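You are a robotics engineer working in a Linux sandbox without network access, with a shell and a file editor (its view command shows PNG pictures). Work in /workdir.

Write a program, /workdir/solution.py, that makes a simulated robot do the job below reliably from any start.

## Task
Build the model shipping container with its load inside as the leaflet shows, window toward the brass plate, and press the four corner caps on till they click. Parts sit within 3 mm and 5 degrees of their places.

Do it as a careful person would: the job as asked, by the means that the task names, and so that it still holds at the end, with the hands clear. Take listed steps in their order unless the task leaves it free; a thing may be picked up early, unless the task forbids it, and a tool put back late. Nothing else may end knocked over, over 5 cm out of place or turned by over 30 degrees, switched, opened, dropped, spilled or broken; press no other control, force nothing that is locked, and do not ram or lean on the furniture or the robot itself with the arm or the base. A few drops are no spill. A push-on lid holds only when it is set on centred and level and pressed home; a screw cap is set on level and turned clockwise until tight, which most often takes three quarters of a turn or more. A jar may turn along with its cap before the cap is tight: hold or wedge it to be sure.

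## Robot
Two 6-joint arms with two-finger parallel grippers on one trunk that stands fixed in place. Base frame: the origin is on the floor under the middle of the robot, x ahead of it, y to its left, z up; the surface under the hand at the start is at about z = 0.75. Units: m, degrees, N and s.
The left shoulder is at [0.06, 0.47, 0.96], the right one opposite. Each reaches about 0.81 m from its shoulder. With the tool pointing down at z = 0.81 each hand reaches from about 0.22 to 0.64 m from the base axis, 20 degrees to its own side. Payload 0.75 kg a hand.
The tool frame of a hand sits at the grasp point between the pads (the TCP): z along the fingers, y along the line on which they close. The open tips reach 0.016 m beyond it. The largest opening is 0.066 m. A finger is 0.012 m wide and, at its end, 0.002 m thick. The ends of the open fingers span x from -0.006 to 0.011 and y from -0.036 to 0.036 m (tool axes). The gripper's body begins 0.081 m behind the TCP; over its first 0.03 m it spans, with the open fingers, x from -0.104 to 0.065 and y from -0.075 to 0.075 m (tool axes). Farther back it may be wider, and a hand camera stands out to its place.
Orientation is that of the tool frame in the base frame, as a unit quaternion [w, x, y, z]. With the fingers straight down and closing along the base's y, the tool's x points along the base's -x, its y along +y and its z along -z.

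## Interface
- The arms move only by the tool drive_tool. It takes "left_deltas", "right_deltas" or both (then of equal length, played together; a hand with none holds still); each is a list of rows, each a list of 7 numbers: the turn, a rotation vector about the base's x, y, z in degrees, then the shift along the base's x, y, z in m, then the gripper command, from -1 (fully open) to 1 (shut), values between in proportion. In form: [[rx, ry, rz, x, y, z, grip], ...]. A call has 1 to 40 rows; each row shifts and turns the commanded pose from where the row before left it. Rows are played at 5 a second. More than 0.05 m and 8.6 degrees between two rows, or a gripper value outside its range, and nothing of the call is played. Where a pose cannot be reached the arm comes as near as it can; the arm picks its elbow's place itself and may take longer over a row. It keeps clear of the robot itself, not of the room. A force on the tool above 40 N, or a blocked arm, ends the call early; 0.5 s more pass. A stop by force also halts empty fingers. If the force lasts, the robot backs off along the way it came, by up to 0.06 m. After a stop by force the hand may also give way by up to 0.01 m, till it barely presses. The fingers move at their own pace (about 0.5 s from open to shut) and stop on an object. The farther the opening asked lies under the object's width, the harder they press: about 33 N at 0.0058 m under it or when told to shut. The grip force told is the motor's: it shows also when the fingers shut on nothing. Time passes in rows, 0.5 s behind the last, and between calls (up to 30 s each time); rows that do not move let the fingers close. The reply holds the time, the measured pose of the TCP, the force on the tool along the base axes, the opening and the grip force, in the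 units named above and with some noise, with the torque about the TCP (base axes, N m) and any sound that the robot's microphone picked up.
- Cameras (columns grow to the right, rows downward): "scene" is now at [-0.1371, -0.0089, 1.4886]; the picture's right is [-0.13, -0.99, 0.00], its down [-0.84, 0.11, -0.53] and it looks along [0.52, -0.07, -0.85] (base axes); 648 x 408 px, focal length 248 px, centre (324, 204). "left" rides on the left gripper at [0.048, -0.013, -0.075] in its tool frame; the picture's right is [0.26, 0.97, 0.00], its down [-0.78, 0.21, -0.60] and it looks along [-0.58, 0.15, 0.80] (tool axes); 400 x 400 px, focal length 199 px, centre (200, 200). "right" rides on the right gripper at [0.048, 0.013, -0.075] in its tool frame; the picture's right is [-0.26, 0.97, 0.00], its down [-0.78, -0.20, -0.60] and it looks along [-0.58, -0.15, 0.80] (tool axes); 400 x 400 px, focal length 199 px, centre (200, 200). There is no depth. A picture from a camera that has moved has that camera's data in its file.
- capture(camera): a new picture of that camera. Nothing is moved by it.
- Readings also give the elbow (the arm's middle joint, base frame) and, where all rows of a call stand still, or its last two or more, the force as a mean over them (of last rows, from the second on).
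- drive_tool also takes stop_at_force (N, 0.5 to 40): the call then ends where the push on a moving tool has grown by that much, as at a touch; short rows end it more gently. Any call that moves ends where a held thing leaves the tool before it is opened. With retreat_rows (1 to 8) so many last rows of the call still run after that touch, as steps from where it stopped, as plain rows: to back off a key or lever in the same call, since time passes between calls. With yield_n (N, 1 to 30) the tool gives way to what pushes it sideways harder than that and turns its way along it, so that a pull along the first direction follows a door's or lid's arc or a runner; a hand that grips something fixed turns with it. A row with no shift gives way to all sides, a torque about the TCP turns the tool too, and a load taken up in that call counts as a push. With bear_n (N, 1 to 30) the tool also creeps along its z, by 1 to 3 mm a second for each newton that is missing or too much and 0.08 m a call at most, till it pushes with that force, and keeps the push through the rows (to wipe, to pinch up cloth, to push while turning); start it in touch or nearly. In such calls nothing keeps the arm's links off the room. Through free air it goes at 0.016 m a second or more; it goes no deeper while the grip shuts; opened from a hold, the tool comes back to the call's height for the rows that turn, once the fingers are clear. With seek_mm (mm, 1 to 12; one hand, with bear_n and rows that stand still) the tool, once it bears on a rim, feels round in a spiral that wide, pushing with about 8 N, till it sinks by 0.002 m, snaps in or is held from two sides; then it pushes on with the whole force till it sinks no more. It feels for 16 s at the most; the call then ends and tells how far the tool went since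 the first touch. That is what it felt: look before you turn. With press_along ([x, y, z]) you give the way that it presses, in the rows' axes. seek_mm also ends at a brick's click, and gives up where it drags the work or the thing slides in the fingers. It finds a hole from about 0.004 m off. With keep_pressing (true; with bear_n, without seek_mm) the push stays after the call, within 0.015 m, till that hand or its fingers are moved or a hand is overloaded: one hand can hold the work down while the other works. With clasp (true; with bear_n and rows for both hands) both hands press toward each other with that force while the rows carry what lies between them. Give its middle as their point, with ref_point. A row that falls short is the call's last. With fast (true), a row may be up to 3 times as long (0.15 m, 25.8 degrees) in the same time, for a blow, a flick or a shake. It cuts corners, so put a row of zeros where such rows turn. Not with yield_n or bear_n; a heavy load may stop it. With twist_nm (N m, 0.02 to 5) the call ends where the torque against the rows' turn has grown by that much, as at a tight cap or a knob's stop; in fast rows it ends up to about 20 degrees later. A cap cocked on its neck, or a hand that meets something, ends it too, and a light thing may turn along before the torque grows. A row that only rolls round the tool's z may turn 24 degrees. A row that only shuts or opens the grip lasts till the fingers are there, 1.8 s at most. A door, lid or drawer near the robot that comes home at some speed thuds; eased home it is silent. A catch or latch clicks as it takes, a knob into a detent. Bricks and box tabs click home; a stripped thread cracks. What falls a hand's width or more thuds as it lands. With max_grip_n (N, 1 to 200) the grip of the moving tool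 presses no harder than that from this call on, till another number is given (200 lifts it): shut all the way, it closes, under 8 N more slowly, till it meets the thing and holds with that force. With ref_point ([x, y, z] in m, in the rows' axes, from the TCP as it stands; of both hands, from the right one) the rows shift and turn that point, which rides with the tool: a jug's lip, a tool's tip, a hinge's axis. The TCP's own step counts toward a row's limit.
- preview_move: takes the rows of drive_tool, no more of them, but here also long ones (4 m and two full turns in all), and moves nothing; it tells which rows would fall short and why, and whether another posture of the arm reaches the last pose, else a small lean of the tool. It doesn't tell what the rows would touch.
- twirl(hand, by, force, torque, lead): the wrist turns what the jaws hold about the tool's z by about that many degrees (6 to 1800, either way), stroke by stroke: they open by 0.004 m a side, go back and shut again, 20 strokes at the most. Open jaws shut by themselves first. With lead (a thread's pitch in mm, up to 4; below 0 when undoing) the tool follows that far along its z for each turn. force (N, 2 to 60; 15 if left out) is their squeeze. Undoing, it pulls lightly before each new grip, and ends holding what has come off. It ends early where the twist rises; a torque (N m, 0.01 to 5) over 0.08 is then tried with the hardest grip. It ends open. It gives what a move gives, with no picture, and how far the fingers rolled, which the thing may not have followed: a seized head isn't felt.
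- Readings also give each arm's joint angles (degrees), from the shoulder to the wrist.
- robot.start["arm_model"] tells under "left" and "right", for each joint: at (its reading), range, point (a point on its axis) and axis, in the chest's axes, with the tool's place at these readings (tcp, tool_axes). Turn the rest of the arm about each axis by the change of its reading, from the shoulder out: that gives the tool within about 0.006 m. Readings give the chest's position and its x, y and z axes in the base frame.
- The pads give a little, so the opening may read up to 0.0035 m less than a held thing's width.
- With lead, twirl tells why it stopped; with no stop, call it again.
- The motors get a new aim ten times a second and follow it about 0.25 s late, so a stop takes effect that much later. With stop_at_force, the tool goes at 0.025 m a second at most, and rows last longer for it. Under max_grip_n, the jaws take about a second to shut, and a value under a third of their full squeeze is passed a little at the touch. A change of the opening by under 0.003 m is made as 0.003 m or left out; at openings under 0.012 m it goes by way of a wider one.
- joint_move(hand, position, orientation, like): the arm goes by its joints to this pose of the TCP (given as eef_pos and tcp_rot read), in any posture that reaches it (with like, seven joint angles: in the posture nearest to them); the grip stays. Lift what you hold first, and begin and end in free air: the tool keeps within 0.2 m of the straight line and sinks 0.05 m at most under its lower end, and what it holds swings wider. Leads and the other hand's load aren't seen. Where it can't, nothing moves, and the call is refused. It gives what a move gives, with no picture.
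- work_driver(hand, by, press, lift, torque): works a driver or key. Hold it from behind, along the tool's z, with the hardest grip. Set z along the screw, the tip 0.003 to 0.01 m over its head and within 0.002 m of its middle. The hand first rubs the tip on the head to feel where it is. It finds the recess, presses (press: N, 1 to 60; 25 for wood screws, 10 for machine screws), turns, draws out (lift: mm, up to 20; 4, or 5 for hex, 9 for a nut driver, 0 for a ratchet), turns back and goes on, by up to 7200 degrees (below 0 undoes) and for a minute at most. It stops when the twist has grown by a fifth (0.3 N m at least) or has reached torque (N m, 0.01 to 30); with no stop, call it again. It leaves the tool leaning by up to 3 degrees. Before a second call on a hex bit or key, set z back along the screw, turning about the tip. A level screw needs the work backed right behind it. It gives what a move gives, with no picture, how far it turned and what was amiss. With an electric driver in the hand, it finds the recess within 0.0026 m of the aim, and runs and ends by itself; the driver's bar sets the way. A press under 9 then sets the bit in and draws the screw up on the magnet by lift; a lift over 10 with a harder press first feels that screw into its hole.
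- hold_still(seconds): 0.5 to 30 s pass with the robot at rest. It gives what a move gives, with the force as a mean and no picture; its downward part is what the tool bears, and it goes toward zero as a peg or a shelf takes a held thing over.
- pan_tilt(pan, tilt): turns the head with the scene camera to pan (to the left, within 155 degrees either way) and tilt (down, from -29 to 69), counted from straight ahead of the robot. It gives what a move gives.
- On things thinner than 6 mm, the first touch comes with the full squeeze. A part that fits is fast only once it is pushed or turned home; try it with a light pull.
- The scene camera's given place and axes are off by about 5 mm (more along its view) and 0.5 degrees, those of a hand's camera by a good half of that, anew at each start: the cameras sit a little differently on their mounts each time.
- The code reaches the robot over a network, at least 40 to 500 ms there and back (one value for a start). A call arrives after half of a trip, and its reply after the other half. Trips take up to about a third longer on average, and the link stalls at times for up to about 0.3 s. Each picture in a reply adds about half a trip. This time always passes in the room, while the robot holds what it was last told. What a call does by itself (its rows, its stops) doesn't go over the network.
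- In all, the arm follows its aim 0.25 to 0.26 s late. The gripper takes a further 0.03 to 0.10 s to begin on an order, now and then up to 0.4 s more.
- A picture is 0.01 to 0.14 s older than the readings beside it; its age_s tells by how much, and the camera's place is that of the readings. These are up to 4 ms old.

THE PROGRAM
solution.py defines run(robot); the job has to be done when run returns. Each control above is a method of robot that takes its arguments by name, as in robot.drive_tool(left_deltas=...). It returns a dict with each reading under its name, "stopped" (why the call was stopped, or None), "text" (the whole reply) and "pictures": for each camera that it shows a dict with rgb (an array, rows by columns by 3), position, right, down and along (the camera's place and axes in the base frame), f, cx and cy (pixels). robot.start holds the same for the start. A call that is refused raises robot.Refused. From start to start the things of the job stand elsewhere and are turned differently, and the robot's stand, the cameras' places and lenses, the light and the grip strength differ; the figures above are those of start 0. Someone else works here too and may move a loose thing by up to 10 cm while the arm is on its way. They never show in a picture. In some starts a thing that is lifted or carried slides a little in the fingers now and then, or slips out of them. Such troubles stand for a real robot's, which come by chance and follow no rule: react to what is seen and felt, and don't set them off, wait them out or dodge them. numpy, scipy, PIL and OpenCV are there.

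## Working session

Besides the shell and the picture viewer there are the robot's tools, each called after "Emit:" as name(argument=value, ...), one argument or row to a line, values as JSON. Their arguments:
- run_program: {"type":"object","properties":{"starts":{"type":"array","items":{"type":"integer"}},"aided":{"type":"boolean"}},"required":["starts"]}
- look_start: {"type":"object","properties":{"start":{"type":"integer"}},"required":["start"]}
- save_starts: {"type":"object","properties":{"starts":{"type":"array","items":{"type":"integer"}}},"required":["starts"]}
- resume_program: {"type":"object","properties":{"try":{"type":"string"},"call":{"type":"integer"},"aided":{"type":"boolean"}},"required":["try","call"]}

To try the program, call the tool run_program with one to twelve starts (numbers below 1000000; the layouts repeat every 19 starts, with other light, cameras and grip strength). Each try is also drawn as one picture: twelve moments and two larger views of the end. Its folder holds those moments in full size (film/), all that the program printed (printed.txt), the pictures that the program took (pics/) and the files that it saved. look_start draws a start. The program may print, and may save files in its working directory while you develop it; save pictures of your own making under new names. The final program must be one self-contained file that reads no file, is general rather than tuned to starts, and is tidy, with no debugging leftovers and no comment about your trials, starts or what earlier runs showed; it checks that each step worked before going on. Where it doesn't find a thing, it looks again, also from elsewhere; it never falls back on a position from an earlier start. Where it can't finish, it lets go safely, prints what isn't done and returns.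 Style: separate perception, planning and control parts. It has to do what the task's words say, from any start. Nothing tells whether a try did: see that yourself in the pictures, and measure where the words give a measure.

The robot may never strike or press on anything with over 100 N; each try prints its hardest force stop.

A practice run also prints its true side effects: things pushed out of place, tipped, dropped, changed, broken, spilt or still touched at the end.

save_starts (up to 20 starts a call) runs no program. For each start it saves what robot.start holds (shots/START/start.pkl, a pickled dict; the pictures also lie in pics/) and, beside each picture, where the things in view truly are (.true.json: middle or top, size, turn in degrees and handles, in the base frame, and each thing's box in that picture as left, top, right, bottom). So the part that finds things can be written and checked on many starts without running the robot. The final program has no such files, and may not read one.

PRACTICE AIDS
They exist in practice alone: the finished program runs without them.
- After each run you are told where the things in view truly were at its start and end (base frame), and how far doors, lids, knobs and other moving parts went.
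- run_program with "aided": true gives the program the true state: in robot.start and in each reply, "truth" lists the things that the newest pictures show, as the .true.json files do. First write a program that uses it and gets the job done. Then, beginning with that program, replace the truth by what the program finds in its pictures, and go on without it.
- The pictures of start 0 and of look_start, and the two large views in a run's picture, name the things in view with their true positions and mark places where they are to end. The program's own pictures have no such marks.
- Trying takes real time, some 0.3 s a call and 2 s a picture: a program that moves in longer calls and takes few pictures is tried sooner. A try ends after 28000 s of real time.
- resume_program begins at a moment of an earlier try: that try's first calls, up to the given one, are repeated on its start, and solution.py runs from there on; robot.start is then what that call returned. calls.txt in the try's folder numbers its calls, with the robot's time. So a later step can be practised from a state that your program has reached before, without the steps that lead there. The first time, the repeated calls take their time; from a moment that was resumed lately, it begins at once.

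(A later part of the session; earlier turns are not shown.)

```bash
# ======================================================================================
# Control: looking
# ======================================================================================

class Scout:
    """Moves the cameras to where they tell most, and keeps track of the things."""

    PATCH = np.mgrid[-0.06:0.07:0.03, -0.06:0.07:0.03, 0:0.05:0.04].reshape(3, -1).T
    SLIP = np.array([0.5 * DEG, 7 * DEG, 0.5 * DEG, 4 * MM, 0.2 * MM, 4 * MM])

    def __init__(self, link, space, arms):
        self.link, self.space, self.arms, self.belief = link, space, arms, space.belief
        self.sight = Sight(self.belief)
        self.finder, self.viewer, self.plinth = Finder(self.sight), Viewer(space), None

    def hand_for(self, point):
        return self.belief.hands["left" if point[1] > -0.03 else "right"]

    def snap(self, hand):
        return self.sight.picture(self.link.capture(hand.name), hand)

    def view(self, hand, target, points, distances, **wishes):
        """A picture from the best place to see the points from."""
        if not self.belief.held(self.belief.other(hand)):
            self.arms[self.belief.other(hand)].park()
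        sample = Picture(self.link.lenses[hand.name], hand.camera, hand)
        self.arms[hand].travel(self.viewer.choose(sample, target, points, distances, **wishes))
        return self.snap(hand)

    def shows(self, picture, thing, things=None):
        """Absorbs the picture, and tells whether the thing was in it."""
        trace = self.sight.observe(picture, things).get(thing)
        return trace is not None and trace.fit >= self.sight.bar

    @contextlib.contextmanager
    def keeping_high(self):
        """Keeps the hands above the height of any part, for as long as one may be anywhere."""
        self.space.zones.append(UNSEEN)
        try:
            yield
        finally:
            self.space.zones.remove(UNSEEN)

    def overview(self):
        """A picture of the whole table, and the pose of the plinth in it."""
        for pan, tilt in (0, 55), (-15, 48), (15, 48):
            self.link.call("pan_tilt", pan=pan, tilt=tilt)
            scene = self.sight.picture(self.link.capture("scene"))
            place = self.finder.plinth(scene)
            if place is not None:
                return scene, place
        raise Trouble("the plinth is nowhere to be seen")

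    def view_plinth(self, hand, **wishes):
        points = apply(self.plinth.pose, PLINTH.sketches[60][0][:, 0])
        return self.view(hand, apply(self.plinth.pose, Z * 30 * MM), points, (0.19, 0.23), **wishes)

    def calibrate(self, hand):
        """Looks at the plinth with the wrist turned in several ways, which tells the errors of the arm."""
        pictures, good = [], 0
        for forearm, roll in [(0, 0), (-35, -70), (35, -30), (35, 90), (-35, 40)] * 2:
            near = np.array([0, 0, 0, forearm, 0, roll]) * DEG
            pictures.append(self.view_plinth(hand, earlier=pictures, near=near))
            self.sight.bar = Sight.GOOD if good else 0.62
            good += self.shows(pictures[-1], self.plinth)
            self.sight.bar = Sight.GOOD
            if good == 5:
                return pictures
        raise Trouble(f"the {hand.name} camera does not make out the plinth")

    def sweep(self, spots, distances, earlier=()):
        """Pictures of the table around the spots, as far as they can be had."""
        pictures = []
        for spot in spots:
            with contextlib.suppress(Trouble):
                pictures.append(self.view(self.hand_for(spot), spot, spot + self.PATCH, distances,
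                                          earlier=[*earlier, *pictures]))
                self.sight.observe(pictures[-1])
        return pictures

    def survey(self):
        """Finds the plinth, calibrates both arms on it, and finds the boards and the parts."""
        for arm in self.arms.values():
            arm.jump(arm.home)
        scene, place = self.overview()
        self.plinth = self.belief.add(PLINTH, place, spread(0.03, 1.5, 8, 0.3))
        self.sight.observe(scene)
        self.space.zones.append(Fixture(LEAFLET, pose((place[0, 3] - 0.04, place[1, 3], TABLE))))
        pictures = [scene]
        with self.keeping_high():
            for name, side in SIDES.items():
                pictures += self.calibrate(self.belief.hands[name])
                steps = np.array([(-7, -9), (7, -9), (7, 0), (7, 8), (-7, 8), (-7, 0)]) * (0.01, 0.01 * side)
                middle = self.finder.wood_middle(scene, self.plinth, side)
                pictures += self.sweep(middle + np.c_[steps, [30 * MM] * 6], (0.16, 0.2))
            self.find_brass_plate(pictures)
        self.find_all(pictures)

    def find_brass_plate(self, pictures):
        for hand, side in itertools.product(self.arms, (-1, 1)):
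            if self.finder.face_brass_plate(self.plinth, pictures):
                return
            face = apply(self.plinth.pose, np.array([(x, 67 * side, 6) for x in range(-100, 101, 20)]) * MM)
            with contextlib.suppress(Trouble):
                pictures.append(self.view(hand, face[5], face, (0.16, 0.2, 0.24), facing=self.plinth.pose[:3, 1]))
                self.sight.observe(pictures[-1])
        if not self.finder.face_brass_plate(self.plinth, pictures):
            raise Trouble("the brass plate is nowhere to be seen")

    def find_all(self, pictures):
        area = Finder.AREA[::3]
        for side in SIDES.values():
            near = (np.abs(area[:, :2] - self.plinth.middle[:2] - (-0.04, 0.3 * side)) < (0.13, 0.14)).all(1)
            self.finder.find(pictures, BOARD, 1, area[near])
        for kind in PARTS:
            self.finder.find(pictures, kind, kind.count)
        self.finder.outline_table(pictures)
        for kind in PARTS:
            while len(self.belief.all(kind)) < kind.count and self.search(kind):
                pass
        self.belief.fixtures += [Fixture(wall.kind.rack, wall.pose) for wall in self.belief.things if wall.kind in WALLS]

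    def search(self, kind, near=None):
        """Looks for one more thing of that kind: around the point given as near, and then all over the table."""
        rounds = [np.array([(x, y * side, TABLE + 20 * MM) for x, y in spots]) + self.plinth.middle * Y
                  for spots in ([(0.32, 0.15), (0.46, 0.17), (0.58, 0.2), (0.45, 0.32)],
                                [(0.3, 0.3), (0.33, 0.45), (0.5, 0.46), (0.58, 0.35), (0.55, 0.05), (0.28, 0.05)])
                  for side in (1, -1)]
        if near is not None:
            steps = np.array([(-4, 0, 0), (3, 5, 0), (3, -5, 0)]) * 0.01
            rounds.insert(0, np.r_[near[:2], TABLE + 20 * MM] + steps)
        for spots in rounds:
            with self.keeping_high():
                pictures = self.sweep(spots, (0.16, 0.2))
            area = Finder.AREA[cKDTree(spots).query(Finder.AREA)[0] < 0.15]
            for thing in self.finder.find(pictures, kind, 1, area) if pictures else ():
                return thing
        return None

    def refind(self, thing):
        """Finds a loose part anew: first from close by, and if it is not there, farther and farther around."""
        kind, middle, pictures = thing.kind, thing.middle, []
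        points = apply(thing.pose, kind.sketches[60][0][:, 0])
        distances = np.array([0.07, 0.1]) + kind.shape.radius
        for facing in (thing.pose[:3, 2], None):
            with contextlib.suppress(Trouble):
                pictures.append(self.view(self.hand_for(middle), middle, points, distances, earlier=pictures, facing=facing))
                self.sight.observe(pictures[-1], [other for other in self.belief.things if other is not thing])
        self.belief.remove(thing)
        area = Finder.AREA[norm((Finder.AREA - middle)[:, :2], 1) < 0.12]
        found = self.finder.find(pictures, kind, 1, area) if pictures else []
        return found[0] if found else self.search(kind, middle)

    def confirm(self, thing, hand):
        """Measures a part that is about to be taken. False if it is not about where it was."""
        picture, tipped = self.snap(hand), tilt_of(thing.pose) > 4 * DEG or thing.kind in WALLS
        self.belief.loosen(thing, spread(2 * tipped, 3, 3, 1 * tipped), pose(thing.middle))
        seen = self.shows(picture, thing)
        if seen and thing.parent is None:
            self.finder.settle(thing, [picture])
        return seen

    def track_plinth(self, picture, things):
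        """Absorbs a picture of the model, which may have been pushed a little, or moved."""
        for sigmas in spread(0, 0.1, 0.25, 0), spread(0, 2, 5, 0):
            self.belief.loosen(self.plinth, sigmas)
            traces = self.sight.observe(picture, things)
            model = [(trace.fit, len(trace.points)) for thing, trace in traces.items() if self.plinth in (thing, thing.parent)]
            if sum(size * (fit - Sight.GOOD) for fit, size in model) >= 0:
                return traces
        raise Trouble("the model is not where it was")

    def locate_plinth(self, hand):
        """Measures the plinth well; if it is not about where it should be, by way of an overview."""
        pictures = []
        for _ in range(3):
            pictures.append(self.view_plinth(hand, earlier=pictures))
            if self.shows(pictures[-1], self.plinth, [self.plinth]):
                return
            self.arms[hand].park()
            place = min(self.overview()[1] @ PLINTH.turns, key=lambda place: norm(twist_between(self.plinth.pose, place)))
            self.belief.put(self.plinth, None, place, spread(0.03, 1.5, 8, 0.3))
        raise Trouble("the plinth is not to be made out")

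    def watch(self, thing, hand):
        """Measures a held part, which may have slid in the fingers, and the model, by that hand's camera."""
        picture, pads = self.snap(hand), thing.parent.pose @ pose(PADS)
        self.track_plinth(picture, [other for other in self.belief.things if other is not thing])
        if self.sight.has_moved(picture, thing, self.SLIP, pads):
            self.belief.loosen(thing, self.SLIP, pads)
        return self.shows(picture, thing, [thing])

    def post_lookout(self, thing):
        """Puts the free hand where its camera sees the lower corners of a held part. False if it cannot."""
        marks = thing.shape.marks[:, 0]
        points = marks[(marks[:, 2] < 8 * MM) & (np.abs(marks[:, 0]) > thing.shape.high[0] - 15 * MM)]
        points = apply(shifted(thing.pose, -8 * MM * Z), points[::len(points) // 40 + 1])
        hand = self.belief.other(thing.parent)
        sample = Picture(self.link.lenses[hand.name], hand.camera, hand)
        try:
            self.arms[hand].travel(self.viewer.choose(sample, points.mean(0), points, (0.09, 0.13, 0.17, 0.22)))
        except Trouble:
            return False
        return True
EOF
cat > src/90_fit.py <<'EOF'


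# ======================================================================================
# Control: taking parts and setting them in
# ======================================================================================

class Fitter:
    """Carries out the moves that the planners chose, and checks each."""

    HOVER = 2.5 * MM
    DIP = 4.5 * MM
    DIPS = 10
    NO_FORCE = np.zeros(3)
    CREEP = np.array([0.3 * DEG, 1 * DEG, 0.3 * DEG, 0.6 * MM, 0.2 * MM, 0.6 * MM])

    def __init__(self, scout, planner):
        self.scout, self.planner, self.origin = scout, planner, None
        self.link, self.belief, self.arms = scout.link, scout.belief, scout.arms

    def approach(self, touch, place, height, opening):
        """Brings the open hand that high above a grip."""
        arm, tool = self.arms[touch.hand], touch.tool(place)
        self.arms[self.belief.other(touch.hand)].park()
        arm.open(min(opening, touch.hand.opening + 1 * MM))
        arm.travel(touch.hand.joints_for(shifted(tool, way_up(tool) * height)))
        arm.open(opening)

    def grasp(self, touch, place, kind):
        """Goes down around what stands at that place and shuts the fingers on it."""
        arm, tool = self.arms[touch.hand], touch.tool(place)
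        up = way_up(tool)
        arm.open(touch.opening)
        height = (touch.hand.pose - tool)[:3, 3] @ up
        arm.settle(shifted(tool, up * height), np.eye(4), spread(2, 2, 2, 4), 2)
        arm.straight(shifted(tool, up * 4 * MM))
        arm.settle(tool @ pose(PADS), pose(PADS), spread(1.2, 1.2, 1, 1.1), 3)
        arm.shut()
        note("shut", touch.hand.opening / MM)
        if not arm.holds(kind):
            self.withdraw(touch.hand, touch.opening, height)
            raise Trouble(f"the fingers missed the {kind.name}")

    def withdraw(self, hand, opening, height):
        self.arms[hand].open(opening)
        self.arms[hand].straight(shifted(hand.pose, way_up(hand.pose) * height))

    def pull(self, touch, rod, course):
        """Slides the plinth by one of its rods."""
        hand, plinth, foot = touch.hand, self.scout.plinth, pose((rod.real, rod.imag, 0))
        self.approach(touch, course[0], touch.station.lift, touch.opening)
        self.scout.track_plinth(self.scout.snap(hand), None)
        self.grasp(touch, plinth.pose @ foot, ROD)
        start = hand.pose
        try:
            self.arms[hand].drag([touch.tool(place) @ inverse(touch.tool(course[0])) @ start for place in course])
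        finally:
            shift = (hand.pose - start)[:3, 3] * (1, 1, 0)
            nearest = min(course, key=lambda place: norm((place - course[0])[:3, 3] - shift))
            place = pose(course[0][:3, 3] + shift, nearest[:3, :3])
            self.belief.put(plinth, None, place @ inverse(foot), spread(0.03, 0.1, 0.1, 0.3))
            self.belief.loosen(plinth, spread(0, 7, 3, 0), place)
            self.withdraw(hand, touch.opening, touch.station.lift)
        self.scout.locate_plinth(hand)

    def take(self, thing, touch, leave):
        """Picks a part up. False if it has moved so far that the grip has to be planned anew."""
        hand, before = touch.hand, thing.pose
        self.approach(touch, before, Planner.CLEAR, WIDEST if thing.kind in WALLS else touch.opening)
        if not self.scout.confirm(thing, hand):
            self.scout.refind(thing)
            return False
        change = twist_between(touch.tool(before), touch.tool(thing.pose))
        if norm(change[3:]) > 5 * MM or norm(change[:3]) > 7 * DEG:
            return False
        self.grasp(touch, thing.pose, thing.kind)
        self.attach(thing, touch, leave)
        self.origin = Station(thing.pose, thing.kind.turns, touch.station.depth)
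        self.arms[hand].straight(shifted(hand.pose, Z * touch.station.lift), 8 * MM, self.NO_FORCE)
        return True

    def attach(self, thing, touch, leave):
        """The fingers have centred and squared the part. Its frame is turned to that of where it is to go."""
        hand, grip = touch.hand, pose(Z * thing.kind.grip_height)
        held = inverse(hand.pose) @ thing.pose @ touch.turn @ grip
        held = pose(held[:3, 3] * (1, 0, 1), turn_onto(held[:3, 1], Y) @ held[:3, :3])
        self.belief.put(thing, hand, hand.pose @ held @ inverse(leave.turn @ grip), np.zeros(6))
        self.belief.loosen(thing, 1.5 * self.CREEP, hand.pose @ pose(PADS))

    def check_hold(self, thing):
        if not self.arms[thing.parent].holds(thing.kind):
            raise Trouble(f"the {thing.kind.name} has slipped out")

    @staticmethod
    def height(thing, station):
        return (thing.pose - station.place)[2, 3]

    def set_down(self, thing, station, opening):
        """Carries a held part to a station, sets it in and lets go."""
        hand, arm = thing.parent, self.arms[thing.parent]
        self.check_hold(thing)
        arm.travel(hand.joints_for(shifted(station.place, Z * station.lift) @ inverse(thing.local)))
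        self.check_hold(thing)
        self.scout.watch(thing, hand)
        if not self.planner.suits(thing, station):
            raise Trouble(f"the {thing.kind.name} sits badly in the fingers")
        try:
            if station.depth:
                self.engage(thing, station)
                self.arms[self.belief.other(hand)].park()
            if thing.kind is CAP and station.depth:
                self.press(thing, station)
            else:
                self.lower(thing, station)
        except Trouble:
            arm.straight(shifted(hand.pose, Z * (station.lift - self.height(thing, station))), 8 * MM, self.NO_FORCE)
            raise
        arm.open(opening)
        parent = station.plinth if isinstance(station, Seat) else None
        self.belief.put(thing, parent, shifted(thing.pose, -Z * self.height(thing, station)), spread(1.2, 1.5, 0.8, 1.2))
        self.withdraw(hand, opening, Planner.CLEAR)

    def hover(self, thing, mouth):
        """The pose just above the mouth from which a swing of the shoulder brings the part into it."""
        hand = thing.parent
        above = np.clip((thing.pose - mouth)[2, 3], self.HOVER - 0.5 * MM, self.HOVER + 0.5 * MM)
        joints = self.arms[hand].swung(hand.joints_for(mouth @ inverse(thing.local)), thing.local, -above)
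        return hand.pose_at(joints) @ thing.local

    def engage(self, thing, station):
        """Brings a held part into the mouth of a station: line up, look, dip, and after a miss aim anew."""
        hand, arm, misses = thing.parent, self.arms[thing.parent], []
        half, eyes = thing.shape.high[:2], [hand]
        tolerances = np.r_[np.minimum(0.9 * MM / half[::-1], 1 * DEG), min(0.3 * station.play[1] / half[0], 1 * DEG),
                           0.45 * station.play, 1 * MM]

        def mouth():
            return shifted(station.place, Z * station.depth)

        for dip in range(self.DIPS):
            if dip == (0 if thing.kind in WALLS + (ROOF,) else 3) and self.scout.post_lookout(thing):
                eyes.append(self.belief.other(hand))
                self.scout.watch(thing, eyes[1])
            aim = next_aim(thing.kind, station.play, misses)
            for look in range(3):
                goal = self.hover(thing, nudge(mouth(), aim))
                if look and (np.abs(twist_between(thing.pose, goal)) < 1.3 * tolerances).all():
                    break
                arm.settle(goal, thing.local, tolerances, 6)
                for eye in eyes if look < 2 else ():
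                    self.scout.watch(thing, eye)
            self.check_hold(thing)
            arm.swing(thing.local, (thing.pose - mouth())[2, 3] + self.DIP, self.NO_FORCE)
            misses.append(twist_between(mouth(), thing.pose))
            note("dip", thing.kind.name, dip, aim / spread(1, 1, 1, 1), misses[-1] / spread(1, 1, 1, 1))
            if misses[-1][5] < -2 * MM:
                return
            arm.swing(thing.local, misses[-1][5] - self.HOVER - 0.5 * MM)
            self.belief.loosen(thing, self.CREEP, hand.pose @ pose(PADS))
        raise Trouble(f"the {thing.kind.name} does not go in")

    def lower(self, thing, station):
        """Goes down till the part rests, with more force where it binds."""
        arm, force = self.arms[thing.parent], 0
        while force <= 12:
            height = self.height(thing, station)
            goal = height - 30 * MM if height > 35 * MM else -1.5 * MM
            arm.straight(shifted(station.place, Z * goal) @ inverse(thing.local), 6 * MM, -Z * force)
            note("lower", thing.kind.name, force, twist_between(station.place, thing.pose) / spread(1, 1, 1, 1))
            self.check_hold(thing)
            if self.height(thing, station) < 1 * MM:
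                return
            if self.height(thing, station) > goal + (5 * MM if goal > 0 else 0):
                force += 4
        if self.height(thing, station) > 3 * MM:
            raise Trouble(f"the {thing.kind.name} is stuck")

    def press(self, thing, station):
        """Pushes a cap down harder and harder till it clicks."""
        arm, clicks = self.arms[thing.parent], self.link.clicks
        for force in (0, 5, 10, 15, 20, 25, 30):
            goal = max(self.height(thing, station) - (2 if force else 8) * MM, -2 * MM)
            arm.straight(shifted(station.place, Z * goal) @ inverse(thing.local), 4 * MM, -Z * force)
            note("press", force, twist_between(station.place, thing.pose) / spread(1, 1, 1, 1), self.link.clicks)
            if self.link.clicks > clicks:
                return
        raise Trouble("the cap does not click")

    def verify(self, thing, seat, hand):
        """Looks whether a part that was let go sits in its seat."""
        trace = self.scout.track_plinth(self.scout.snap(hand), None).get(thing)
        if trace is None or trace.fit < Sight.GOOD or not seat.takes(thing):
            self.belief.loosen(thing, spread(3, 3, 2, 2))
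            points, pictures = apply(thing.pose, thing.kind.sketches[60][0][:, 0]), []
            for _ in range(2):
                pictures.append(self.scout.view(hand, thing.middle, points, (0.09, 0.13, 0.18), earlier=pictures))
                self.scout.track_plinth(pictures[-1], None)
            if not seat.takes(thing):
                raise Trouble(f"the {thing.kind.name} does not sit right")
        seat.part = thing
        self.belief.pin(thing, pose(np.r_[thing.pose[:2, 3], seat.place[2, 3]], rot(Z * yaw_of(thing.pose))),
                        spread(0.3, 1000, 1000, 0.3), seat.plinth)

    def free_hands(self):
        """After trouble: puts down what a hand still holds, and looks for what it has lost."""
        for hand, arm in self.arms.items():
            thing = self.belief.held(hand)
            stations = [self.origin] + [station for station, _ in self.planner.stopovers(thing, True)] if thing else []
            for station in itertools.islice((station for station in stations if self.planner.suits(thing, station)), 3):
                with contextlib.suppress(Trouble):
                    self.set_down(thing, station, thing.kind.width + 10 * MM)
                    break
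            if thing and not arm.holds(thing.kind) and thing.parent is hand:
                self.belief.remove(thing)
                arm.open(30 * MM)
                self.scout.search(thing.kind, thing.middle)
EOF
cat > src/95_job.py <<'EOF'


# ======================================================================================
# The job
# ======================================================================================

class Job:
    """Works through the leaflet."""

    TRIES = 6

    def __init__(self, robot):
        self.belief = Belief()
        self.link, space = Link(robot, self.belief), Space(self.belief)
        self.arms = {hand: Arm(self.link, space, hand) for hand in self.belief.hands.values()}
        self.scout, self.planner = Scout(self.link, space, self.arms), Planner(space)
        self.fitter, self.steps = Fitter(self.scout, self.planner), []

    def open_seats(self, kind=None):
        return [seat for step in self.steps for seat in step if not seat.part and kind in (None, seat.kind)]

    def spare_parts(self, kind):
        placed = [seat.part for step in self.steps for seat in step]
        return [thing for thing in self.belief.all(kind) if thing not in placed]

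    def draw_plinth_near(self):
        for _ in range(7):
            pull = Slider(self.belief, self.scout.plinth, self.open_seats()).choose(self.planner)
            if pull is None:
                return
            try:
                self.fitter.pull(*pull)
            except Trouble as trouble:
                print(f"While sliding the plinth, {trouble}.")
                self.scout.locate_plinth(pull[0].hand)

    def choose_part(self, seat):
        """The part for a seat: one that already stands there askew, or else the handiest."""
        if not self.spare_parts(seat.kind) and not self.scout.search(seat.kind):
            return None
        parts = self.spare_parts(seat.kind)
        there = [part for part in parts if part.parent is seat.plinth]
        paired = [part for part, other in pair_up(parts, self.open_seats(seat.kind)) if other is seat]
        return (there + paired + parts)[0]

    def advance(self, thing, seat):
        """Moves a part to its seat, or a stage nearer to it."""
        if tilt_of(thing.pose) > 12 * DEG and thing.parent is None:
            thing = self.scout.refind(thing)
            if thing is None:
                return
        depth = seat.depth if thing.parent else 20 * MM if thing.kind in WALLS else 0
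        take, leave, cost = self.planner.plan(thing, Station(thing.pose, thing.kind.turns, depth), seat)
        note("plan", thing.kind.name, take.hand.name, cost, thing.middle, leave.station is seat)
        if self.fitter.take(thing, take, leave):
            self.fitter.set_down(thing, leave.station, leave.opening)
            if leave.station is seat:
                self.fitter.verify(thing, seat, take.hand)

    def fill(self, seat):
        for _ in range(self.TRIES):
            thing = self.choose_part(seat)
            if thing is None:
                print(f"A {seat.kind.name} is nowhere to be seen.")
                return
            try:
                self.advance(thing, seat)
            except Trouble as trouble:
                print(f"Trouble: {trouble}.")
                self.fitter.free_hands()
            if seat.part:
                return

    def prepare(self):
        self.scout.survey()
        self.steps = leaflet(self.scout.plinth)
        self.draw_plinth_near()

    def build(self):
        for step in self.steps:
            for seat in step:
                if not seat.part:
                    self.fill(seat)
            if not all(seat.part for seat in step):
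                return

    def finish(self):
        """Takes the hands clear and tells what is not done."""
        for arm in self.arms.values():
            with contextlib.suppress(Trouble):
                arm.park()
        left = [seat.kind.name for seat in self.open_seats()] if self.steps else ["everything"]
        print("Not done: " + ", ".join(left) + "." if left else "The container is built.")


def run(robot):
    job = Job(robot)
    try:
        job.prepare()
        job.build()
    except Trouble as trouble:
        print(f"Giving up: {trouble}.")
    job.finish()
EOF
cat > dev_tail.py <<'EOF'


# ---------------------------------------------------------------- development recorder (not in the final program)
import os, pickle, time, sys, traceback, types
cv2.setNumThreads(1)
RESUME = None
STOP_AFTER = None
DEV = types.SimpleNamespace(calls=0, pics=0, clock=0.0, log=None, stream=None, snaps=0, job=None, draw=True)
_G = globals()


def _fmt(v):
    if isinstance(v, np.ndarray):
        return np.array2string(v, precision=3 if np.abs(v).max(initial=0) < 0.8 else 2, suppress_small=True, max_line_width=300).replace('\n', '')
    if isinstance(v, (float, np.floating)):
        return '%.3f' % v
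    return str(v)


def note(*items):
    if DEV.log:
        DEV.log.write('c%d p%d t%.0f  ' % (DEV.calls, DEV.pics, DEV.clock) + ' '.join(map(_fmt, items)) + '\n'); DEV.log.flush()


_print = print
def print(*a):
    note('PRINT', *a); _print('c%d' % DEV.calls, *a)


def _named():
    out = {}
    for n, v in _G.items():
        if isinstance(v, (Kind, Shape, Fixture)) or (isinstance(v, type) and v.__module__ == Kind.__module__):
            out[n] = v
        if isinstance(v, Kind):
            for a in ('shape', 'solid', 'rack'):
                if hasattr(v, a): out[n + '.' + a] = getattr(v, a)
    return out


def dump(obj, path):
    ids = {id(v): n for n, v in _named().items()}
    class P(pickle.Pickler):
        def persistent_id(self, o):
            if isinstance(o, Recorder): return 'ROBOT'
            return ids.get(id(o))
    with open(path, 'wb') as f: P(f).dump(obj)


def undump(path, robot=None):
    names = dict(_named(), ROBOT=robot)
    class U(pickle.Unpickler):
        def persistent_load(self, n): return names[n]
    return U(open(path, 'rb')).load()


class Recorder:
    def __init__(self, robot):
        self.robot, self.Refused, self.start = robot, robot.Refused, robot.start
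    def __getattr__(self, control):
        def call(**kw):
            DEV.calls += 1
            try: r = getattr(self.robot, control)(**kw)
            except self.Refused as e:
                note('REFUSED', control, str(e)[:300]); raise
            DEV.clock = r.get('clock', DEV.clock)
            slim = {k: v for k, v in r.items() if k not in ('pictures', 'truth')}
            slim['pictures'] = {n: dict(p, rgb=cv2.imencode('.png', np.asarray(p['rgb'], np.uint8))[1]) for n, p in (r.get('pictures') or {}).items()}
            DEV.pics += len(slim['pictures'])
            if DEV.stream: pickle.dump((DEV.calls, control, kw, slim, r.get('truth')), DEV.stream); DEV.stream.flush()
            odd = [l for l in r['text'].splitlines() if not l.startswith(('left_', 'right_', 'clock', 'chest', 'head')) and control != 'capture']
            odd = [l for l in odd if l not in DEV.__dict__.setdefault('seen', {}) or any(w in l.lower() for w in ('click', 'thud', 'sound', 'stop', 'heard'))]
            for l in odd: DEV.seen[l] = 1
            if odd or r.get('stopped'): note('REPLY', control, r.get('stopped'), ' | '.join(odd)[:400])
            return r
        return call


def overlay(pic, traces, k=2):
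    im = cv2.resize((255 * (pic.rgb / 255.) ** .7).astype(np.uint8), None, fx=k, fy=k, interpolation=cv2.INTER_CUBIC)
    for t in traces:
        t.locate()
        ok = np.abs(t.offsets) < .8 if hasattr(t, 'offsets') else np.ones(len(t.points), bool)
        for (x, y), o in zip((t.pixels + .5) * k - .5, ok):
            cv2.circle(im, (int(x * 16 + .5), int(y * 16 + .5)), 14, (255, 0, 255) if o and t.fit > .45 else (255, 0, 0) if t.fit > .45 else (255, 255, 0), -1, cv2.LINE_AA, 4)
    return im


_observe, _picture = Sight.observe, Sight.picture
def picture(self, data, hand=None):
    p = _picture(self, data, hand); p.number = DEV.pics; p.drawn = {}
    return p
def observe(self, pic, things=None):
    done = _observe(self, pic, things)
    if getattr(pic, 'number', -1) == DEV.pics:
        note('  saw', pic.hand.name[0] if pic.hand else 's', ' '.join('%s%s:%.2f/%d' % (t.kind.name[:5], '*' if isinstance(t.parent, Hand) else '', tr.fit, len(tr.points)) for t, tr in done.items() if len(done) < 3 or tr.fit < .6 or t.kind is PLINTH or t.parent), len(done))
        pic.drawn.update(done)
        if DEV.draw:
            os.makedirs('ov', exist_ok=True)
            cv2.imwrite('ov/%03d.jpg' % pic.number, overlay(pic, [tr for t, tr in pic.drawn.items() if t in self.belief.things])[..., ::-1], [1, 88])
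    return done
Sight.observe, Sight.picture = observe, picture


def snapshot(job):
    os.makedirs('snap', exist_ok=True)
    dump((job, DEV.calls, DEV.pics, RANDOM.bit_generator.state), 'snap/%04d.pkl' % DEV.calls)
    note('SNAP', DEV.calls, 'cpu', time.process_time())


_fill, _near = Job.fill, Job.draw_plinth_near
def fill(self, seat):
    snapshot(self); note('=== FILL', seat.kind.name, seat.local[:3, 3])
    if STOP_AFTER is not None and sum(bool(s.part) for st in self.steps for s in st) >= STOP_AFTER: raise Trouble('dev stop')
    _fill(self, seat)
def near(self):
    snapshot(self)
    for h in self.belief.hands.values():
        note('calib', h.name, h.parent.errors[:6] / DEG, h.parent.errors[6:] / MM, 'mount', twist_between(CAMERA_MOUNT[h.name], h.camera.local) / spread(1, 1, 1, 1), 'sd', np.sqrt(np.diag(self.belief.cov)[h.camera.slot]) / spread(1, 1, 1, 1))
    _near(self)
    note('plinth at', state_of(self.scout.plinth))
Job.fill, Job.draw_plinth_near = fill, near


def run(robot):
    DEV.log, DEV.stream = open('log.txt', 'w'), open('stream.pkl', 'wb')
    robot = Recorder(robot)
    pickle.dump((0, 'start', {}, {k: v for k, v in robot.start.items()}, None), DEV.stream)
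    try:
        if RESUME:
            job, DEV.calls, DEV.pics, RANDOM.bit_generator.state = undump(RESUME, robot)
        else:
            job = Job(robot)
        DEV.job = job
        try:
            if not RESUME: job.prepare()
            elif not any(s.part for st in job.steps for s in st): job.draw_plinth_near()
            job.build()
        except Trouble as trouble:
            print(f"Giving up: {trouble}.")
        job.finish()
    except Exception:
        print(traceback.format_exc()[-1500:])
    _print('calls', DEV.calls, 'pics', DEV.pics, 'clock', DEV.clock, 'cpu %.0f' % time.process_time())
EOF
./build.sh dev && python -c "import solution" && df -h /workdir | tail -1 && python - <<'EOF'
from tools import *
import glob
print(sorted({(t['foot_top_z'][0]) for s in range(19) if glob.glob(f'shots/{s}') for t in truth(s) if 'plinth' in t['name']}))
EOF
head -5 runs/012_start0/calls.txt
```

```text
/dev/vda        252G  2.3G   79G   3% /
[0.75]
1 1.7 s joint_move
2 3.1 s joint_move
3 4.0 s joint_move
4 4.8 s joint_move
5 5.6 s joint_move
```

Emit:
run_program(
  starts=[0,4],
  aided=true,
)

```text
start 0: the program ran to its end; ended at 2238 s after 1095 calls; force stops 0; side effects: none; picture: runs/014_start0/film.png
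truly, at the start (base frame, m): model plinth middle [0.552, -0.051, 0.811], turned -96.0 degrees; model pallet middle [0.372, 0.29, 0.77], turned -28.0 degrees; model pallet middle [0.356, 0.107, 0.766], turned 1.0 degrees; model pallet middle [0.437, -0.262, 0.77], turned -90.0 degrees; model fruit bin middle [0.345, 0.206, 0.778], turned -118.0 degrees; model fruit bin middle [0.437, -0.35, 0.778], turned -90.0 degrees; model marble block middle [0.462, -0.421, 0.785], turned -88.0 degrees; model drum middle [0.376, -0.243, 0.786], turned -4.0 degrees; corner post middle [0.458, 0.358, 0.804], turned -90.0 degrees; corner post middle [0.508, -0.453, 0.804], turned -90.0 degrees; corner post middle [0.458, 0.305, 0.804], turned -90.0 degrees; corner post middle [0.507, -0.383, 0.804], turned -90.0 degrees; long ribbed wall middle [0.607, -0.353, 0.796], turned -90.0 degrees; short ribbed wall middle [0.458, 0.17, 0.796], turned -90.0 degrees; door panel middle [0.507, -0.278, 0.796], turned -90.0 degrees; window panel middle [0.557, -0.353, 0.796], turned -90.0 degrees
truly, at the end (base frame, m): model plinth middle [0.534, -0.301, 0.811], turned -32.0 degrees; model pallet middle [0.534, -0.301, 0.776], turned 58.0 degrees; model pallet middle [0.479, -0.267, 0.776], turned -122.0 degrees; model fruit bin middle [0.48, -0.268, 0.823], turned -122.0 degrees; model fruit bin middle [0.48, -0.267, 0.795], turned -32.0 degrees; model marble block middle [0.534, -0.301, 0.802], turned -32.0 degrees; corner post middle [0.461, -0.204, 0.815], turned -121.0 degrees; corner post middle [0.415, -0.277, 0.815], turned -126.0 degrees; short ribbed wall middle [0.439, -0.241, 0.815], turned 58.0 degrees; window panel middle [0.511, -0.338, 0.815], turned -32.0 degrees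; container roof middle [0.534, -0.301, 0.87], turned -32.0 degrees; corner cap middle [0.472, 0.253, 0.769], turned -89.0 degrees; corner cap middle [0.433, -0.436, 0.77], turned 42.0 degrees; corner cap middle [0.474, -0.633, 0.769], turned 13.0 degrees; corner cap middle [0.315, -0.524, 0.757], turned -113.0 degrees; right model board middle [0.564, -0.559, 0.763], turned -90.0 degrees
c723 Trouble: the cap does not click.
c739 Trouble: the model is not where it was.
c756 Trouble: the model is not where it was.
c770 Trouble: the model is not where it was.
c784 Trouble: the model is not where it was.
c799 Trouble: the model is not where it was.
c815 Trouble: the model is not where it was.
c829 Trouble: the model is not where it was.
c845 Trouble: the model is not where it was.
c860 Trouble: the model is not where it was.
c876 Trouble: the model is not where it was.
c893 Trouble: the model is not where it was.
c966 Trouble: the model is not where it was.
c980 Trouble: the model is not where it was.
c994 Trouble: the fingers missed the cap.
c1001 Trouble: the fingers missed the cap.
c1008 Trouble: the fingers missed the cap.
c1016 Trouble: the model is not where it was.
c1031 Trouble: the model is not where it was.
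c1047 Trouble: the model is not where it was.
c1061 Trouble: the model is not where it was.
c1075 Trouble: the model is not where it was.
c1089 Trouble: the model is not where it was.
c1095 Not done: cap, cap, cap, cap.
calls 1095 pics 230 clock 2237.5 cpu 95

start 4: the program ran to its end; ended at 2275 s after 1068 calls; force stops 0; side effects: none; picture: runs/014_start4/film.png
truly, at the start (base frame, m): model plinth middle [0.512, -0.059, 0.811], turned -95.0 degrees; model pallet middle [0.413, 0.346, 0.77], turned 84.0 degrees; model pallet middle [0.524, 0.139, 0.77], turned 122.0 degrees; model pallet middle [0.438, -0.258, 0.77], turned -90.0 degrees; model fruit bin middle [0.345, 0.151, 0.778], turned -77.0 degrees; model fruit bin middle [0.438, -0.346, 0.778], turned -90.0 degrees; model marble block middle [0.438, -0.432, 0.785], turned -90.0 degrees; model drum middle [0.279, -0.245, 0.768], turned -87.0 degrees; corner post middle [0.463, 0.358, 0.804], turned -94.0 degrees; corner post middle [0.508, -0.45, 0.804], turned -90.0 degrees; corner post middle [0.46, 0.306, 0.804], turned -94.0 degrees; corner post middle [0.508, -0.38, 0.804], turned -90.0 degrees; long ribbed wall middle [0.608, -0.35, 0.796], turned -90.0 degrees; short ribbed wall middle [0.451, 0.171, 0.796], turned -94.0 degrees; door panel middle [0.508, -0.275, 0.796], turned -90.0 degrees; window panel middle [0.558, -0.35, 0.796], turned -90.0 degrees
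truly, at the end (base frame, m): model plinth middle [0.366, -0.046, 0.811], turned -97.0 degrees; model pallet middle [0.373, 0.017, 0.776], turned -7.0 degrees; model pallet middle [0.365, -0.046, 0.776], turned 83.0 degrees; model pallet middle [0.359, -0.109, 0.776], turned -7.0 degrees; model fruit bin middle [0.373, 0.017, 0.795], turned -96.0 degrees; model fruit bin middle [0.438, -0.346, 0.778], turned -90.0 degrees; model marble block middle [0.366, -0.046, 0.802], turned -7.0 degrees; model drum middle [0.36, -0.109, 0.806], turned -172.0 degrees; corner post middle [0.463, 0.358, 0.804], turned -94.0 degrees; corner post middle [0.508, -0.45, 0.804], turned -90.0 degrees; corner post middle [0.46, 0.306, 0.804], turned -94.0 degrees; corner post middle [0.508, -0.38, 0.804], turned -92.0 degrees; long ribbed wall middle [0.608, -0.35, 0.796], turned -90.0 degrees; short ribbed wall middle [0.451, 0.171, 0.796], turned -94.0 degrees; door panel middle [0.508, -0.275, 0.796], turned -90.0 degrees; window panel middle [0.558, -0.35, 0.796], turned -90.0 degrees
c498 Trouble: the drum does not go in.
c692 Trouble: the drum does not sit right.
c942 Trouble: the drum does not go in.
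c1067 A drum is nowhere to be seen.
c1068 Not done: drum, bin, post, post, post, post, short wall, long wall, window, door, roof, cap, cap, cap, cap.
calls 1068 pics 206 clock 2275.0 cpu 63
```

View /workdir/runs/014_start0/film.png

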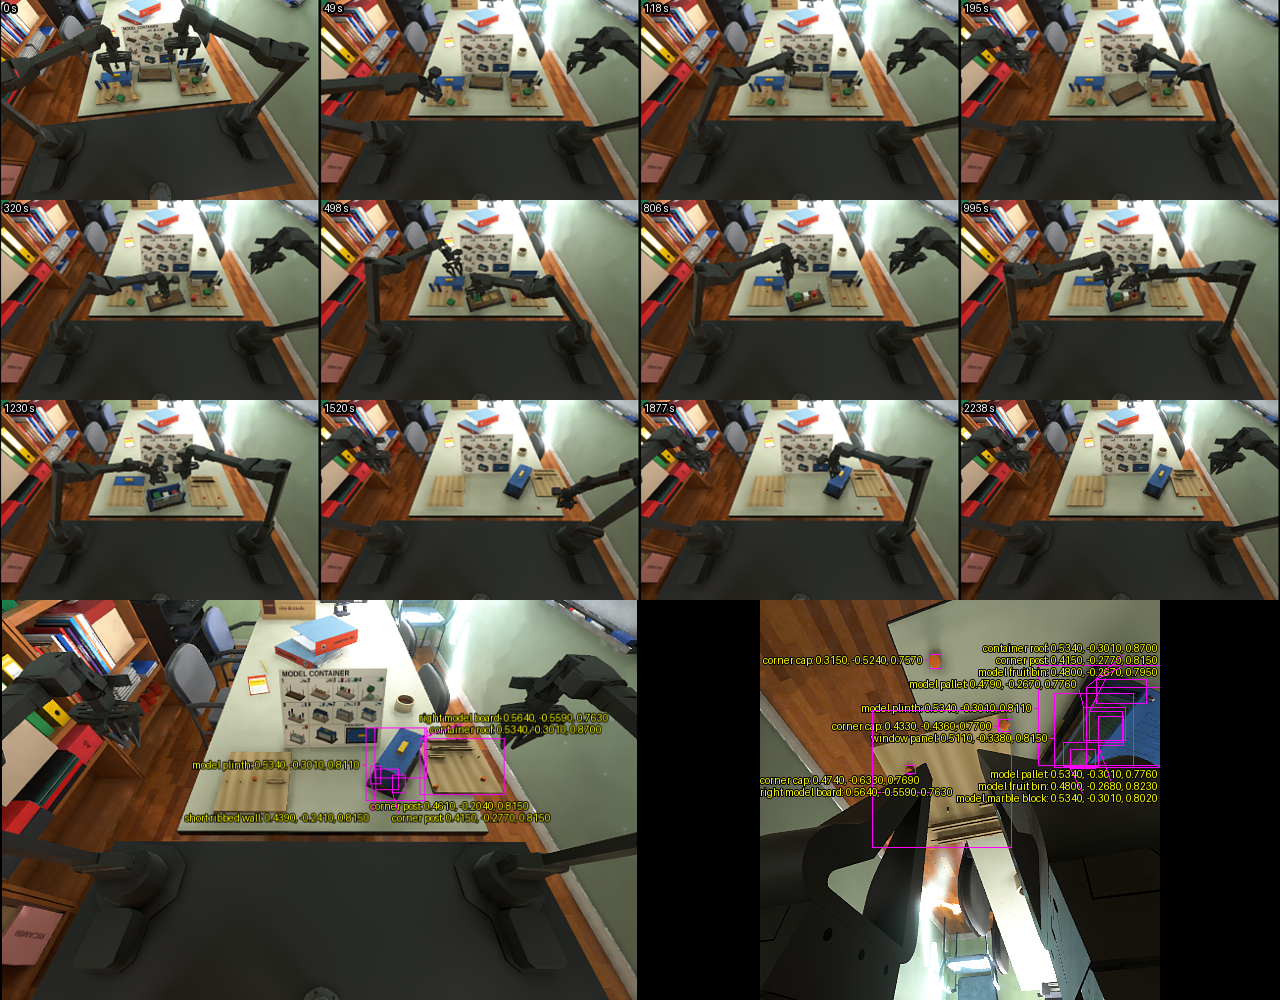

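```bash
cd /workdir && grep -v "saw" runs/014_start0/log.txt | cut -c1-230 | head -150
```

```text
c4 p1 t5  plinth 0.339 [ 0.553 -0.054] 82.704
c5 p1 t10  REPLY drive_tool None left joints allow a turn about the tool's z of: [190.0, -150.0]
c7 p2 t15  REPLY drive_tool None left joints allow a turn about the tool's z of: [90.0, -250.0]
c11 p4 t26  REPLY drive_tool None left joints allow a turn about the tool's z of: [260.0, -90.0]
c13 p5 t31  REPLY drive_tool None left joints allow a turn about the tool's z of: [250.0, -90.0]
c15 p6 t35  REPLY drive_tool None left joints allow a turn about the tool's z of: [200.0, -140.0]
c17 p7 t38  REPLY drive_tool None left joints allow a turn about the tool's z of: [150.0, -200.0]
c19 p8 t41  REPLY drive_tool None left joints allow a turn about the tool's z of: [120.0, -220.0]
c21 p9 t44  REPLY drive_tool None left joints allow a turn about the tool's z of: [140.0, -200.0]
c23 p10 t47  REPLY drive_tool None left joints allow a turn about the tool's z of: [170.0, -170.0]
c25 p11 t49  REPLY drive_tool None left joints allow a turn about the tool's z of: [210.0, -130.0]
c27 p12 t53  REPLY drive_tool None left joints allow a turn about the tool's z of: [170.0, -180.0]
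c28 p12 t57  REPLY drive_tool None right joints allow a turn about the tool's z of: [170.0, -170.0]
c30 p13 t61  REPLY drive_tool None right joints allow a turn about the tool's z of: [260.0, -80.0]
c32 p14 t64  REPLY drive_tool None right joints allow a turn about the tool's z of: [210.0, -130.0]
c34 p15 t69  REPLY drive_tool None right joints allow a turn about the tool's z of: [90.0, -250.0]
c36 p16 t73  REPLY drive_tool None right joints allow a turn about the tool's z of: [120.0, -220.0]
c38 p17 t76  REPLY drive_tool None right joints allow a turn about the tool's z of: [150.0, -190.0]
c40 p18 t81  REPLY drive_tool None right joints allow a turn about the tool's z of: [270.0, -70.0]
c42 p19 t84  REPLY drive_tool None right joints allow a turn about the tool's z of: [300.0, -40.0]
c48 p22 t96  REPLY drive_tool None right joints allow a turn about the tool's z of: [170.0, -180.0]
c49 p23 t96  brass -11.608
c49 p23 t96  found board 0.819 0.634 [0.472 0.251 0.756]
c49 p23 t96  found board 0.828 0.622 [ 0.475 -0.353  0.756]
c49 p23 t96  found roof 0.991 0.915 [0.567 0.251 0.774]
c49 p23 t96  found long wall 1.069 0.950 [ 0.61  -0.353  0.796]
c49 p23 t96  found window 0.840 0.746 [ 0.56  -0.353  0.799]
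c49 p23 t96  found short wall 0.915 0.867 [0.46  0.17  0.796]
c49 p23 t96  found bin 1.071 0.891 [0.346 0.206 0.779]
c49 p23 t96  found bin 1.020 0.841 [ 0.439 -0.35   0.778]
c49 p23 t96  found drum 1.037 0.954 [ 0.378 -0.243  0.785]
c49 p23 t96  found post 0.804 0.897 [0.46 0.31 0.8 ]
c49 p23 t96  found post 0.799 0.896 [0.46 0.36 0.8 ]
c49 p23 t96  found post 0.729 0.843 [ 0.51 -0.38  0.8 ]
c49 p23 t96  found post 0.678 0.515 [ 0.51 -0.45  0.8 ]
c49 p23 t96  found door 0.741 0.826 [ 0.508 -0.278  0.796]
c49 p23 t96  found marble block 0.914 0.866 [ 0.464 -0.42   0.785]
c49 p23 t96  found cap 1.056 0.949 [ 0.392 -0.434  0.769]
c49 p23 t96  found cap 0.987 0.882 [0.459 0.252 0.769]
c49 p23 t96  found cap 0.921 0.671 [ 0.315 -0.411  0.76 ]
c49 p23 t96  found cap 0.919 0.928 [ 0.393 -0.328  0.769]
c49 p23 t96  found pallet 1.003 0.811 [0.357 0.107 0.765]
c49 p23 t96  found pallet 0.996 0.928 [0.373 0.29  0.77 ]
c49 p23 t96  found pallet 0.964 0.900 [ 0.438 -0.261  0.769]
c49 p23 t96  SNAP 49 cpu 13.964
c49 p23 t96  calib left [-0.174 -0.031  0.064  0.156 -0.235  0.106] [ 0.209 -0.785  0.51 ] mount [ 0.37  0.18  0.11  1.09 -0.51  1.59] sd [0.038 0.205 0.277 0.363 0.212 0.24 ]
c49 p23 t96  calib right [ 0.048 -0.128 -0.023 -0.079 -0.279  0.416] [ 0.47 -0.05 -0.82] mount [ 0.19  0.35  0.25  1.55  1.26 -2.79] sd [0.035 0.205 0.276 0.362 0.206 0.193]
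c49 p23 t96  slide 41.560 [(np.float64(4.646896329884701), np.int64(33), array([ 0.35663767, -0.04224839, -1.43605149]))]
c50 p23 t111  REPLY drive_tool None right joints allow a turn about the tool's z of: [180.0, -170.0]
c52 p23 t118  REPLY drive_tool None left joints allow a turn about the tool's z of: [220.0, -130.0]
c53 p24 t118  settled 0 [-0.31  0.34 -0.13  1.12  0.54 -0.43]
c54 p24 t122  REPLY drive_tool None left joints allow a turn about the tool's z of: [220.0, -120.0]
c56 p24 t125  settled 2 [ 0.01   0.331 -0.083  0.786  0.387 -0.559]
c57 p24 t126  shut 5.800
c58 p24 t128  drag [-2.86 -0.62  0.24] [-7.94  1.39  1.19]
c59 p24 t130  REPLY drive_tool None left joints allow a turn about the tool's z of: [230.0, -110.0]
c59 p24 t130  drag [-0.294 -0.189  0.257] [-8.16  1.54  1.4 ]
c60 p24 t132  REPLY drive_tool None left joints allow a turn about the tool's z of: [240.0, -110.0]
c60 p24 t132  drag [1.45 1.08 0.39] [-7.94  1.58  1.48]
c61 p24 t134  drag [2.65 0.97 0.39] [-6.87  0.91  1.01]
c66 p25 t145  slide 28.698 [(np.float64(3.533798524393262), np.int64(39), array([ 0.35518029, -0.03964437, -1.39296894]))]
c67 p25 t151  REPLY drive_tool None left joints allow a turn about the tool's z of: [130.0, -210.0]
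c68 p26 t151  settled 0 [-0.23  0.    0.26  1.13 -0.38 -0.14]
c70 p26 t156  settled 1 [ 0.2   0.2   0.1  -0.12 -0.51 -0.85]
c71 p26 t158  shut 5.800
c72 p26 t160  drag [-1.85 -2.23  0.2 ] [-5.56 -2.7  -0.05]
c73 p26 t162  drag [-0.304  0.448  0.499] [-6.1  -2.08  0.53]
c74 p26 t164  drag [-0.482 -0.051  0.493] [-6.47 -1.7   0.98]
c75 p26 t166  REPLY drive_tool None left joints allow a turn about the tool's z of: [150.0, -190.0]
c75 p26 t166  drag [2.03 1.67 0.31] [-6.4  -1.34  1.22]
c76 p26 t168  drag [4.95 3.28 0.51] [-5.88 -0.95  1.43]
c77 p26 t170  REPLY drive_tool None left joints allow a turn about the tool's z of: [160.0, -180.0]
c77 p26 t170  drag [7.47 4.01 0.21] [-4.69 -1.06  1.12]
c78 p26 t172  drag [-3.32 -0.86  0.22] [-5.69 -0.2   1.88]
c79 p26 t174  drag [2.88 0.73 0.31] [-4.99 -0.7   1.58]
c84 p27 t182  slide 14.540 [(np.float64(2.2312107955905764), np.int64(226), array([ 0.38334976, -0.04393138, -1.23608147]))]
c88 p28 t195  settled 0 [ 0.088  0.383 -0.032  0.19   0.156 -0.023]
c91 p28 t201  settled 2 [ 0.201 -0.138 -0.01  -0.084 -0.259  0.562]
c92 p28 t203  shut 5.800
c93 p28 t205  REPLY drive_tool None right joints allow a turn about the tool's z of: [160.0, -180.0]
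c93 p28 t205  drag [-5.74  5.82  0.23] [-7.83 -0.32  0.88]
c94 p28 t207  drag [-7.72 11.04  0.17] [-8.69  0.78  0.98]
c95 p28 t209  REPLY drive_tool None right joints allow a turn about the tool's z of: [160.0, -190.0]
c95 p28 t209  drag [-8.56 11.56  0.4 ] [-9.92  1.83  1.34]
c96 p28 t211  drag [-4.42  8.37  0.42] [-9.5   3.49  0.79]
c97 p28 t213  drag [ 2.09 -1.74  0.47] [-9.12  3.4   0.86]
c98 p28 t215  drag [ 3.7  -1.64  0.67] [-7.76  3.96  0.38]
c99 p28 t216  REPLY drive_tool None right joints allow a turn about the tool's z of: [150.0, -200.0]
c102 p28 t225  REPLY drive_tool None right joints allow a turn about the tool's z of: [200.0, -150.0]
c103 p29 t225  slide 1.019 []
c103 p29 t225  plinth at [[ 0.38 -0.04 -1.27]]
c103 p29 t225  SNAP 103 cpu 16.497
c103 p29 t225  === FILL pallet [-0.064  0.     0.018]
c108 p31 t238  found pallet 1.017 0.912 [0.34  0.114 0.768]
c108 p31 t238  plan pallet left 5.275 [0.34  0.114 0.768] True
c109 p31 t242  REPLY drive_tool None left joints allow a turn about the tool's z of: [160.0, -190.0]
c111 p32 t243  settled 0 [-0.251 -0.144  0.383 -0.017 -0.28  -0.002]
c115 p32 t251  settled 2 [ 0.23 -0.17  1.15  0.21  0.37 -2.34]
c116 p32 t253  shut 49.100
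c118 p32 t264  REPLY drive_tool None left joints allow a turn about the tool's z of: [340.0, -10.0]
c120 p33 t265  moved? pallet 0.993 0.994
c121 p33 t268  REPLY drive_tool None left joints allow a turn about the tool's z of: [330.0, -10.0]
c126 p33 t277  settled 5 [-0.18  0.25  0.16 -1.9  -1.14 -4.13]
c127 p34 t277  moved? pallet 1.049 1.052
c131 p34 t284  settled 4 [-0.09  -0.216  0.175 -0.069 -0.299  0.324]
c132 p35 t284  moved? pallet 1.039 1.039
c133 p35 t286  dip pallet 0 [0. 0. 0. 0. 0. 0.] [-0.27 -0.12  0.13 -1.02 -0.53 -5.2 ]
c134 p35 t288  lower pallet 0 [ 0.116  0.02  -0.225 -0.666 -0.28  -0.215]
c137 p36 t292  seat pallet [-0.158  0.052 -0.26  -0.494 -0.277 -0.398] -0.307
c137 p36 t292  SNAP 137 cpu 18.440
c137 p36 t292  === FILL pallet [0.    0.    0.018]
c137 p36 t292  plan pallet left 1.552 [0.373 0.29  0.77 ] True
c138 p36 t302  REPLY drive_tool None left joints allow a turn about the tool's z of: [70.0, -270.0]
c139 p36 t304  REPLY drive_tool None left joints allow a turn about the tool's z of: [60.0, -280.0]
c141 p37 t305  settled 0 [-0.29  0.17  0.2   1.16  1.93 -0.29]
c143 p37 t310  settled 1 [-0.072  0.119  0.008  0.573  0.737 -0.477]
c144 p37 t311  shut 49.100
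c147 p38 t320  moved? pallet 0.967 0.962
c151 p38 t328  settled 4 [-0.18  -0.309  0.121 -0.011 -0.19  -0.021]
c152 p39 t328  moved? pallet 1.015 1.012
c153 p39 t330  dip pallet 0 [0. 0. 0. 0. 0. 0.] [-0.17  0.02 -0.15 -0.83 -0.69 -1.23]
c156 p39 t335  settled 2 [-0.03 -0.57  0.01 -0.03 -0.15  0.87]
c157 p40 t335  moved? pallet 1.018 1.015
c158 p40 t338  dip pallet 1 [-0.     0.     0.133  0.137  0.087  0.   ] [ 0.    0.04 -0.09 -1.23 -0.59 -0.77]
c162 p40 t345  settled 3 [ 0.16 -0.38 -0.06 -0.39  0.16 -0.96]
c163 p41 t345  moved? pallet 1.029 1.024
c164 p41 t347  dip pallet 2 [ 0.    -0.    -0.093  0.33  -0.036  0.   ] [ 0.17 -0.27  0.06 -0.65  0.34 -1.19]
c167 p42 t353  moved? pallet 0.593 0.595
c173 p42 t363  settled 5 [ 0.11 -0.81  0.08 -0.64  0.23  0.14]
c174 p43 t363  moved? pallet 1.031 1.029
c175 p44 t363  moved? pallet 0.557 0.581
c176 p44 t366  dip pallet 3 [ 0.     0.     0.174  0.493 -0.071  0.   ] [-0.14 -0.56  0.08 -0.73 -0.22 -3.1 ]
c178 p44 t372  lower pallet 0 [0.172 0.02  0.013 0.232 0.078 0.08 ]
c181 p45 t376  seat pallet [ 0.246  0.186  0.04   0.412 -0.125 -0.245] -0.057
c181 p45 t376  SNAP 181 cpu 21.315
c181 p45 t376  === FILL pallet [0.064 0.    0.018]
c181 p45 t376  plan pallet right 0.709 [ 0.438 -0.262  0.77 ] True
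c183 p45 t386  REPLY drive_tool None right joints allow a turn about the tool's z of: [140.0, -200.0]
c185 p46 t387  settled 0 [ 0.16  0.09 -0.29 -0.12 -1.05 -0.  ]
c187 p46 t392  settled 1 [-0.123  0.122  0.048 -0.477  0.152 -0.197]
c188 p46 t393  shut 49.100
c191 p47 t401  moved? pallet 1.015 1.028
c192 p47 t404  settled 1 [ 0.008  0.059 -0.137 -0.294  0.11  -0.638]
c193 p48 t404  moved? pallet 1.060 1.069
c199 p48 t414  settled 5 [-0.11  0.1   0.04 -0.51  0.2   0.81]
c200 p49 t414  moved? pallet 1.071 1.074
c201 p49 t416  dip pallet 0 [0. 0. 0. 0. 0. 0.] [-0.41 -0.09 -0.1   0.21 -0.41 -3.48]
c202 p49 t418  lower pallet 0 [ 0.   -0.06 -0.06 -0.41  0.8  -0.29]
c205 p50 t423  seat pallet [-0.027 -0.384 -0.012 -0.272  0.614  0.076] 0.254
c205 p50 t423  SNAP 205 cpu 22.561
```

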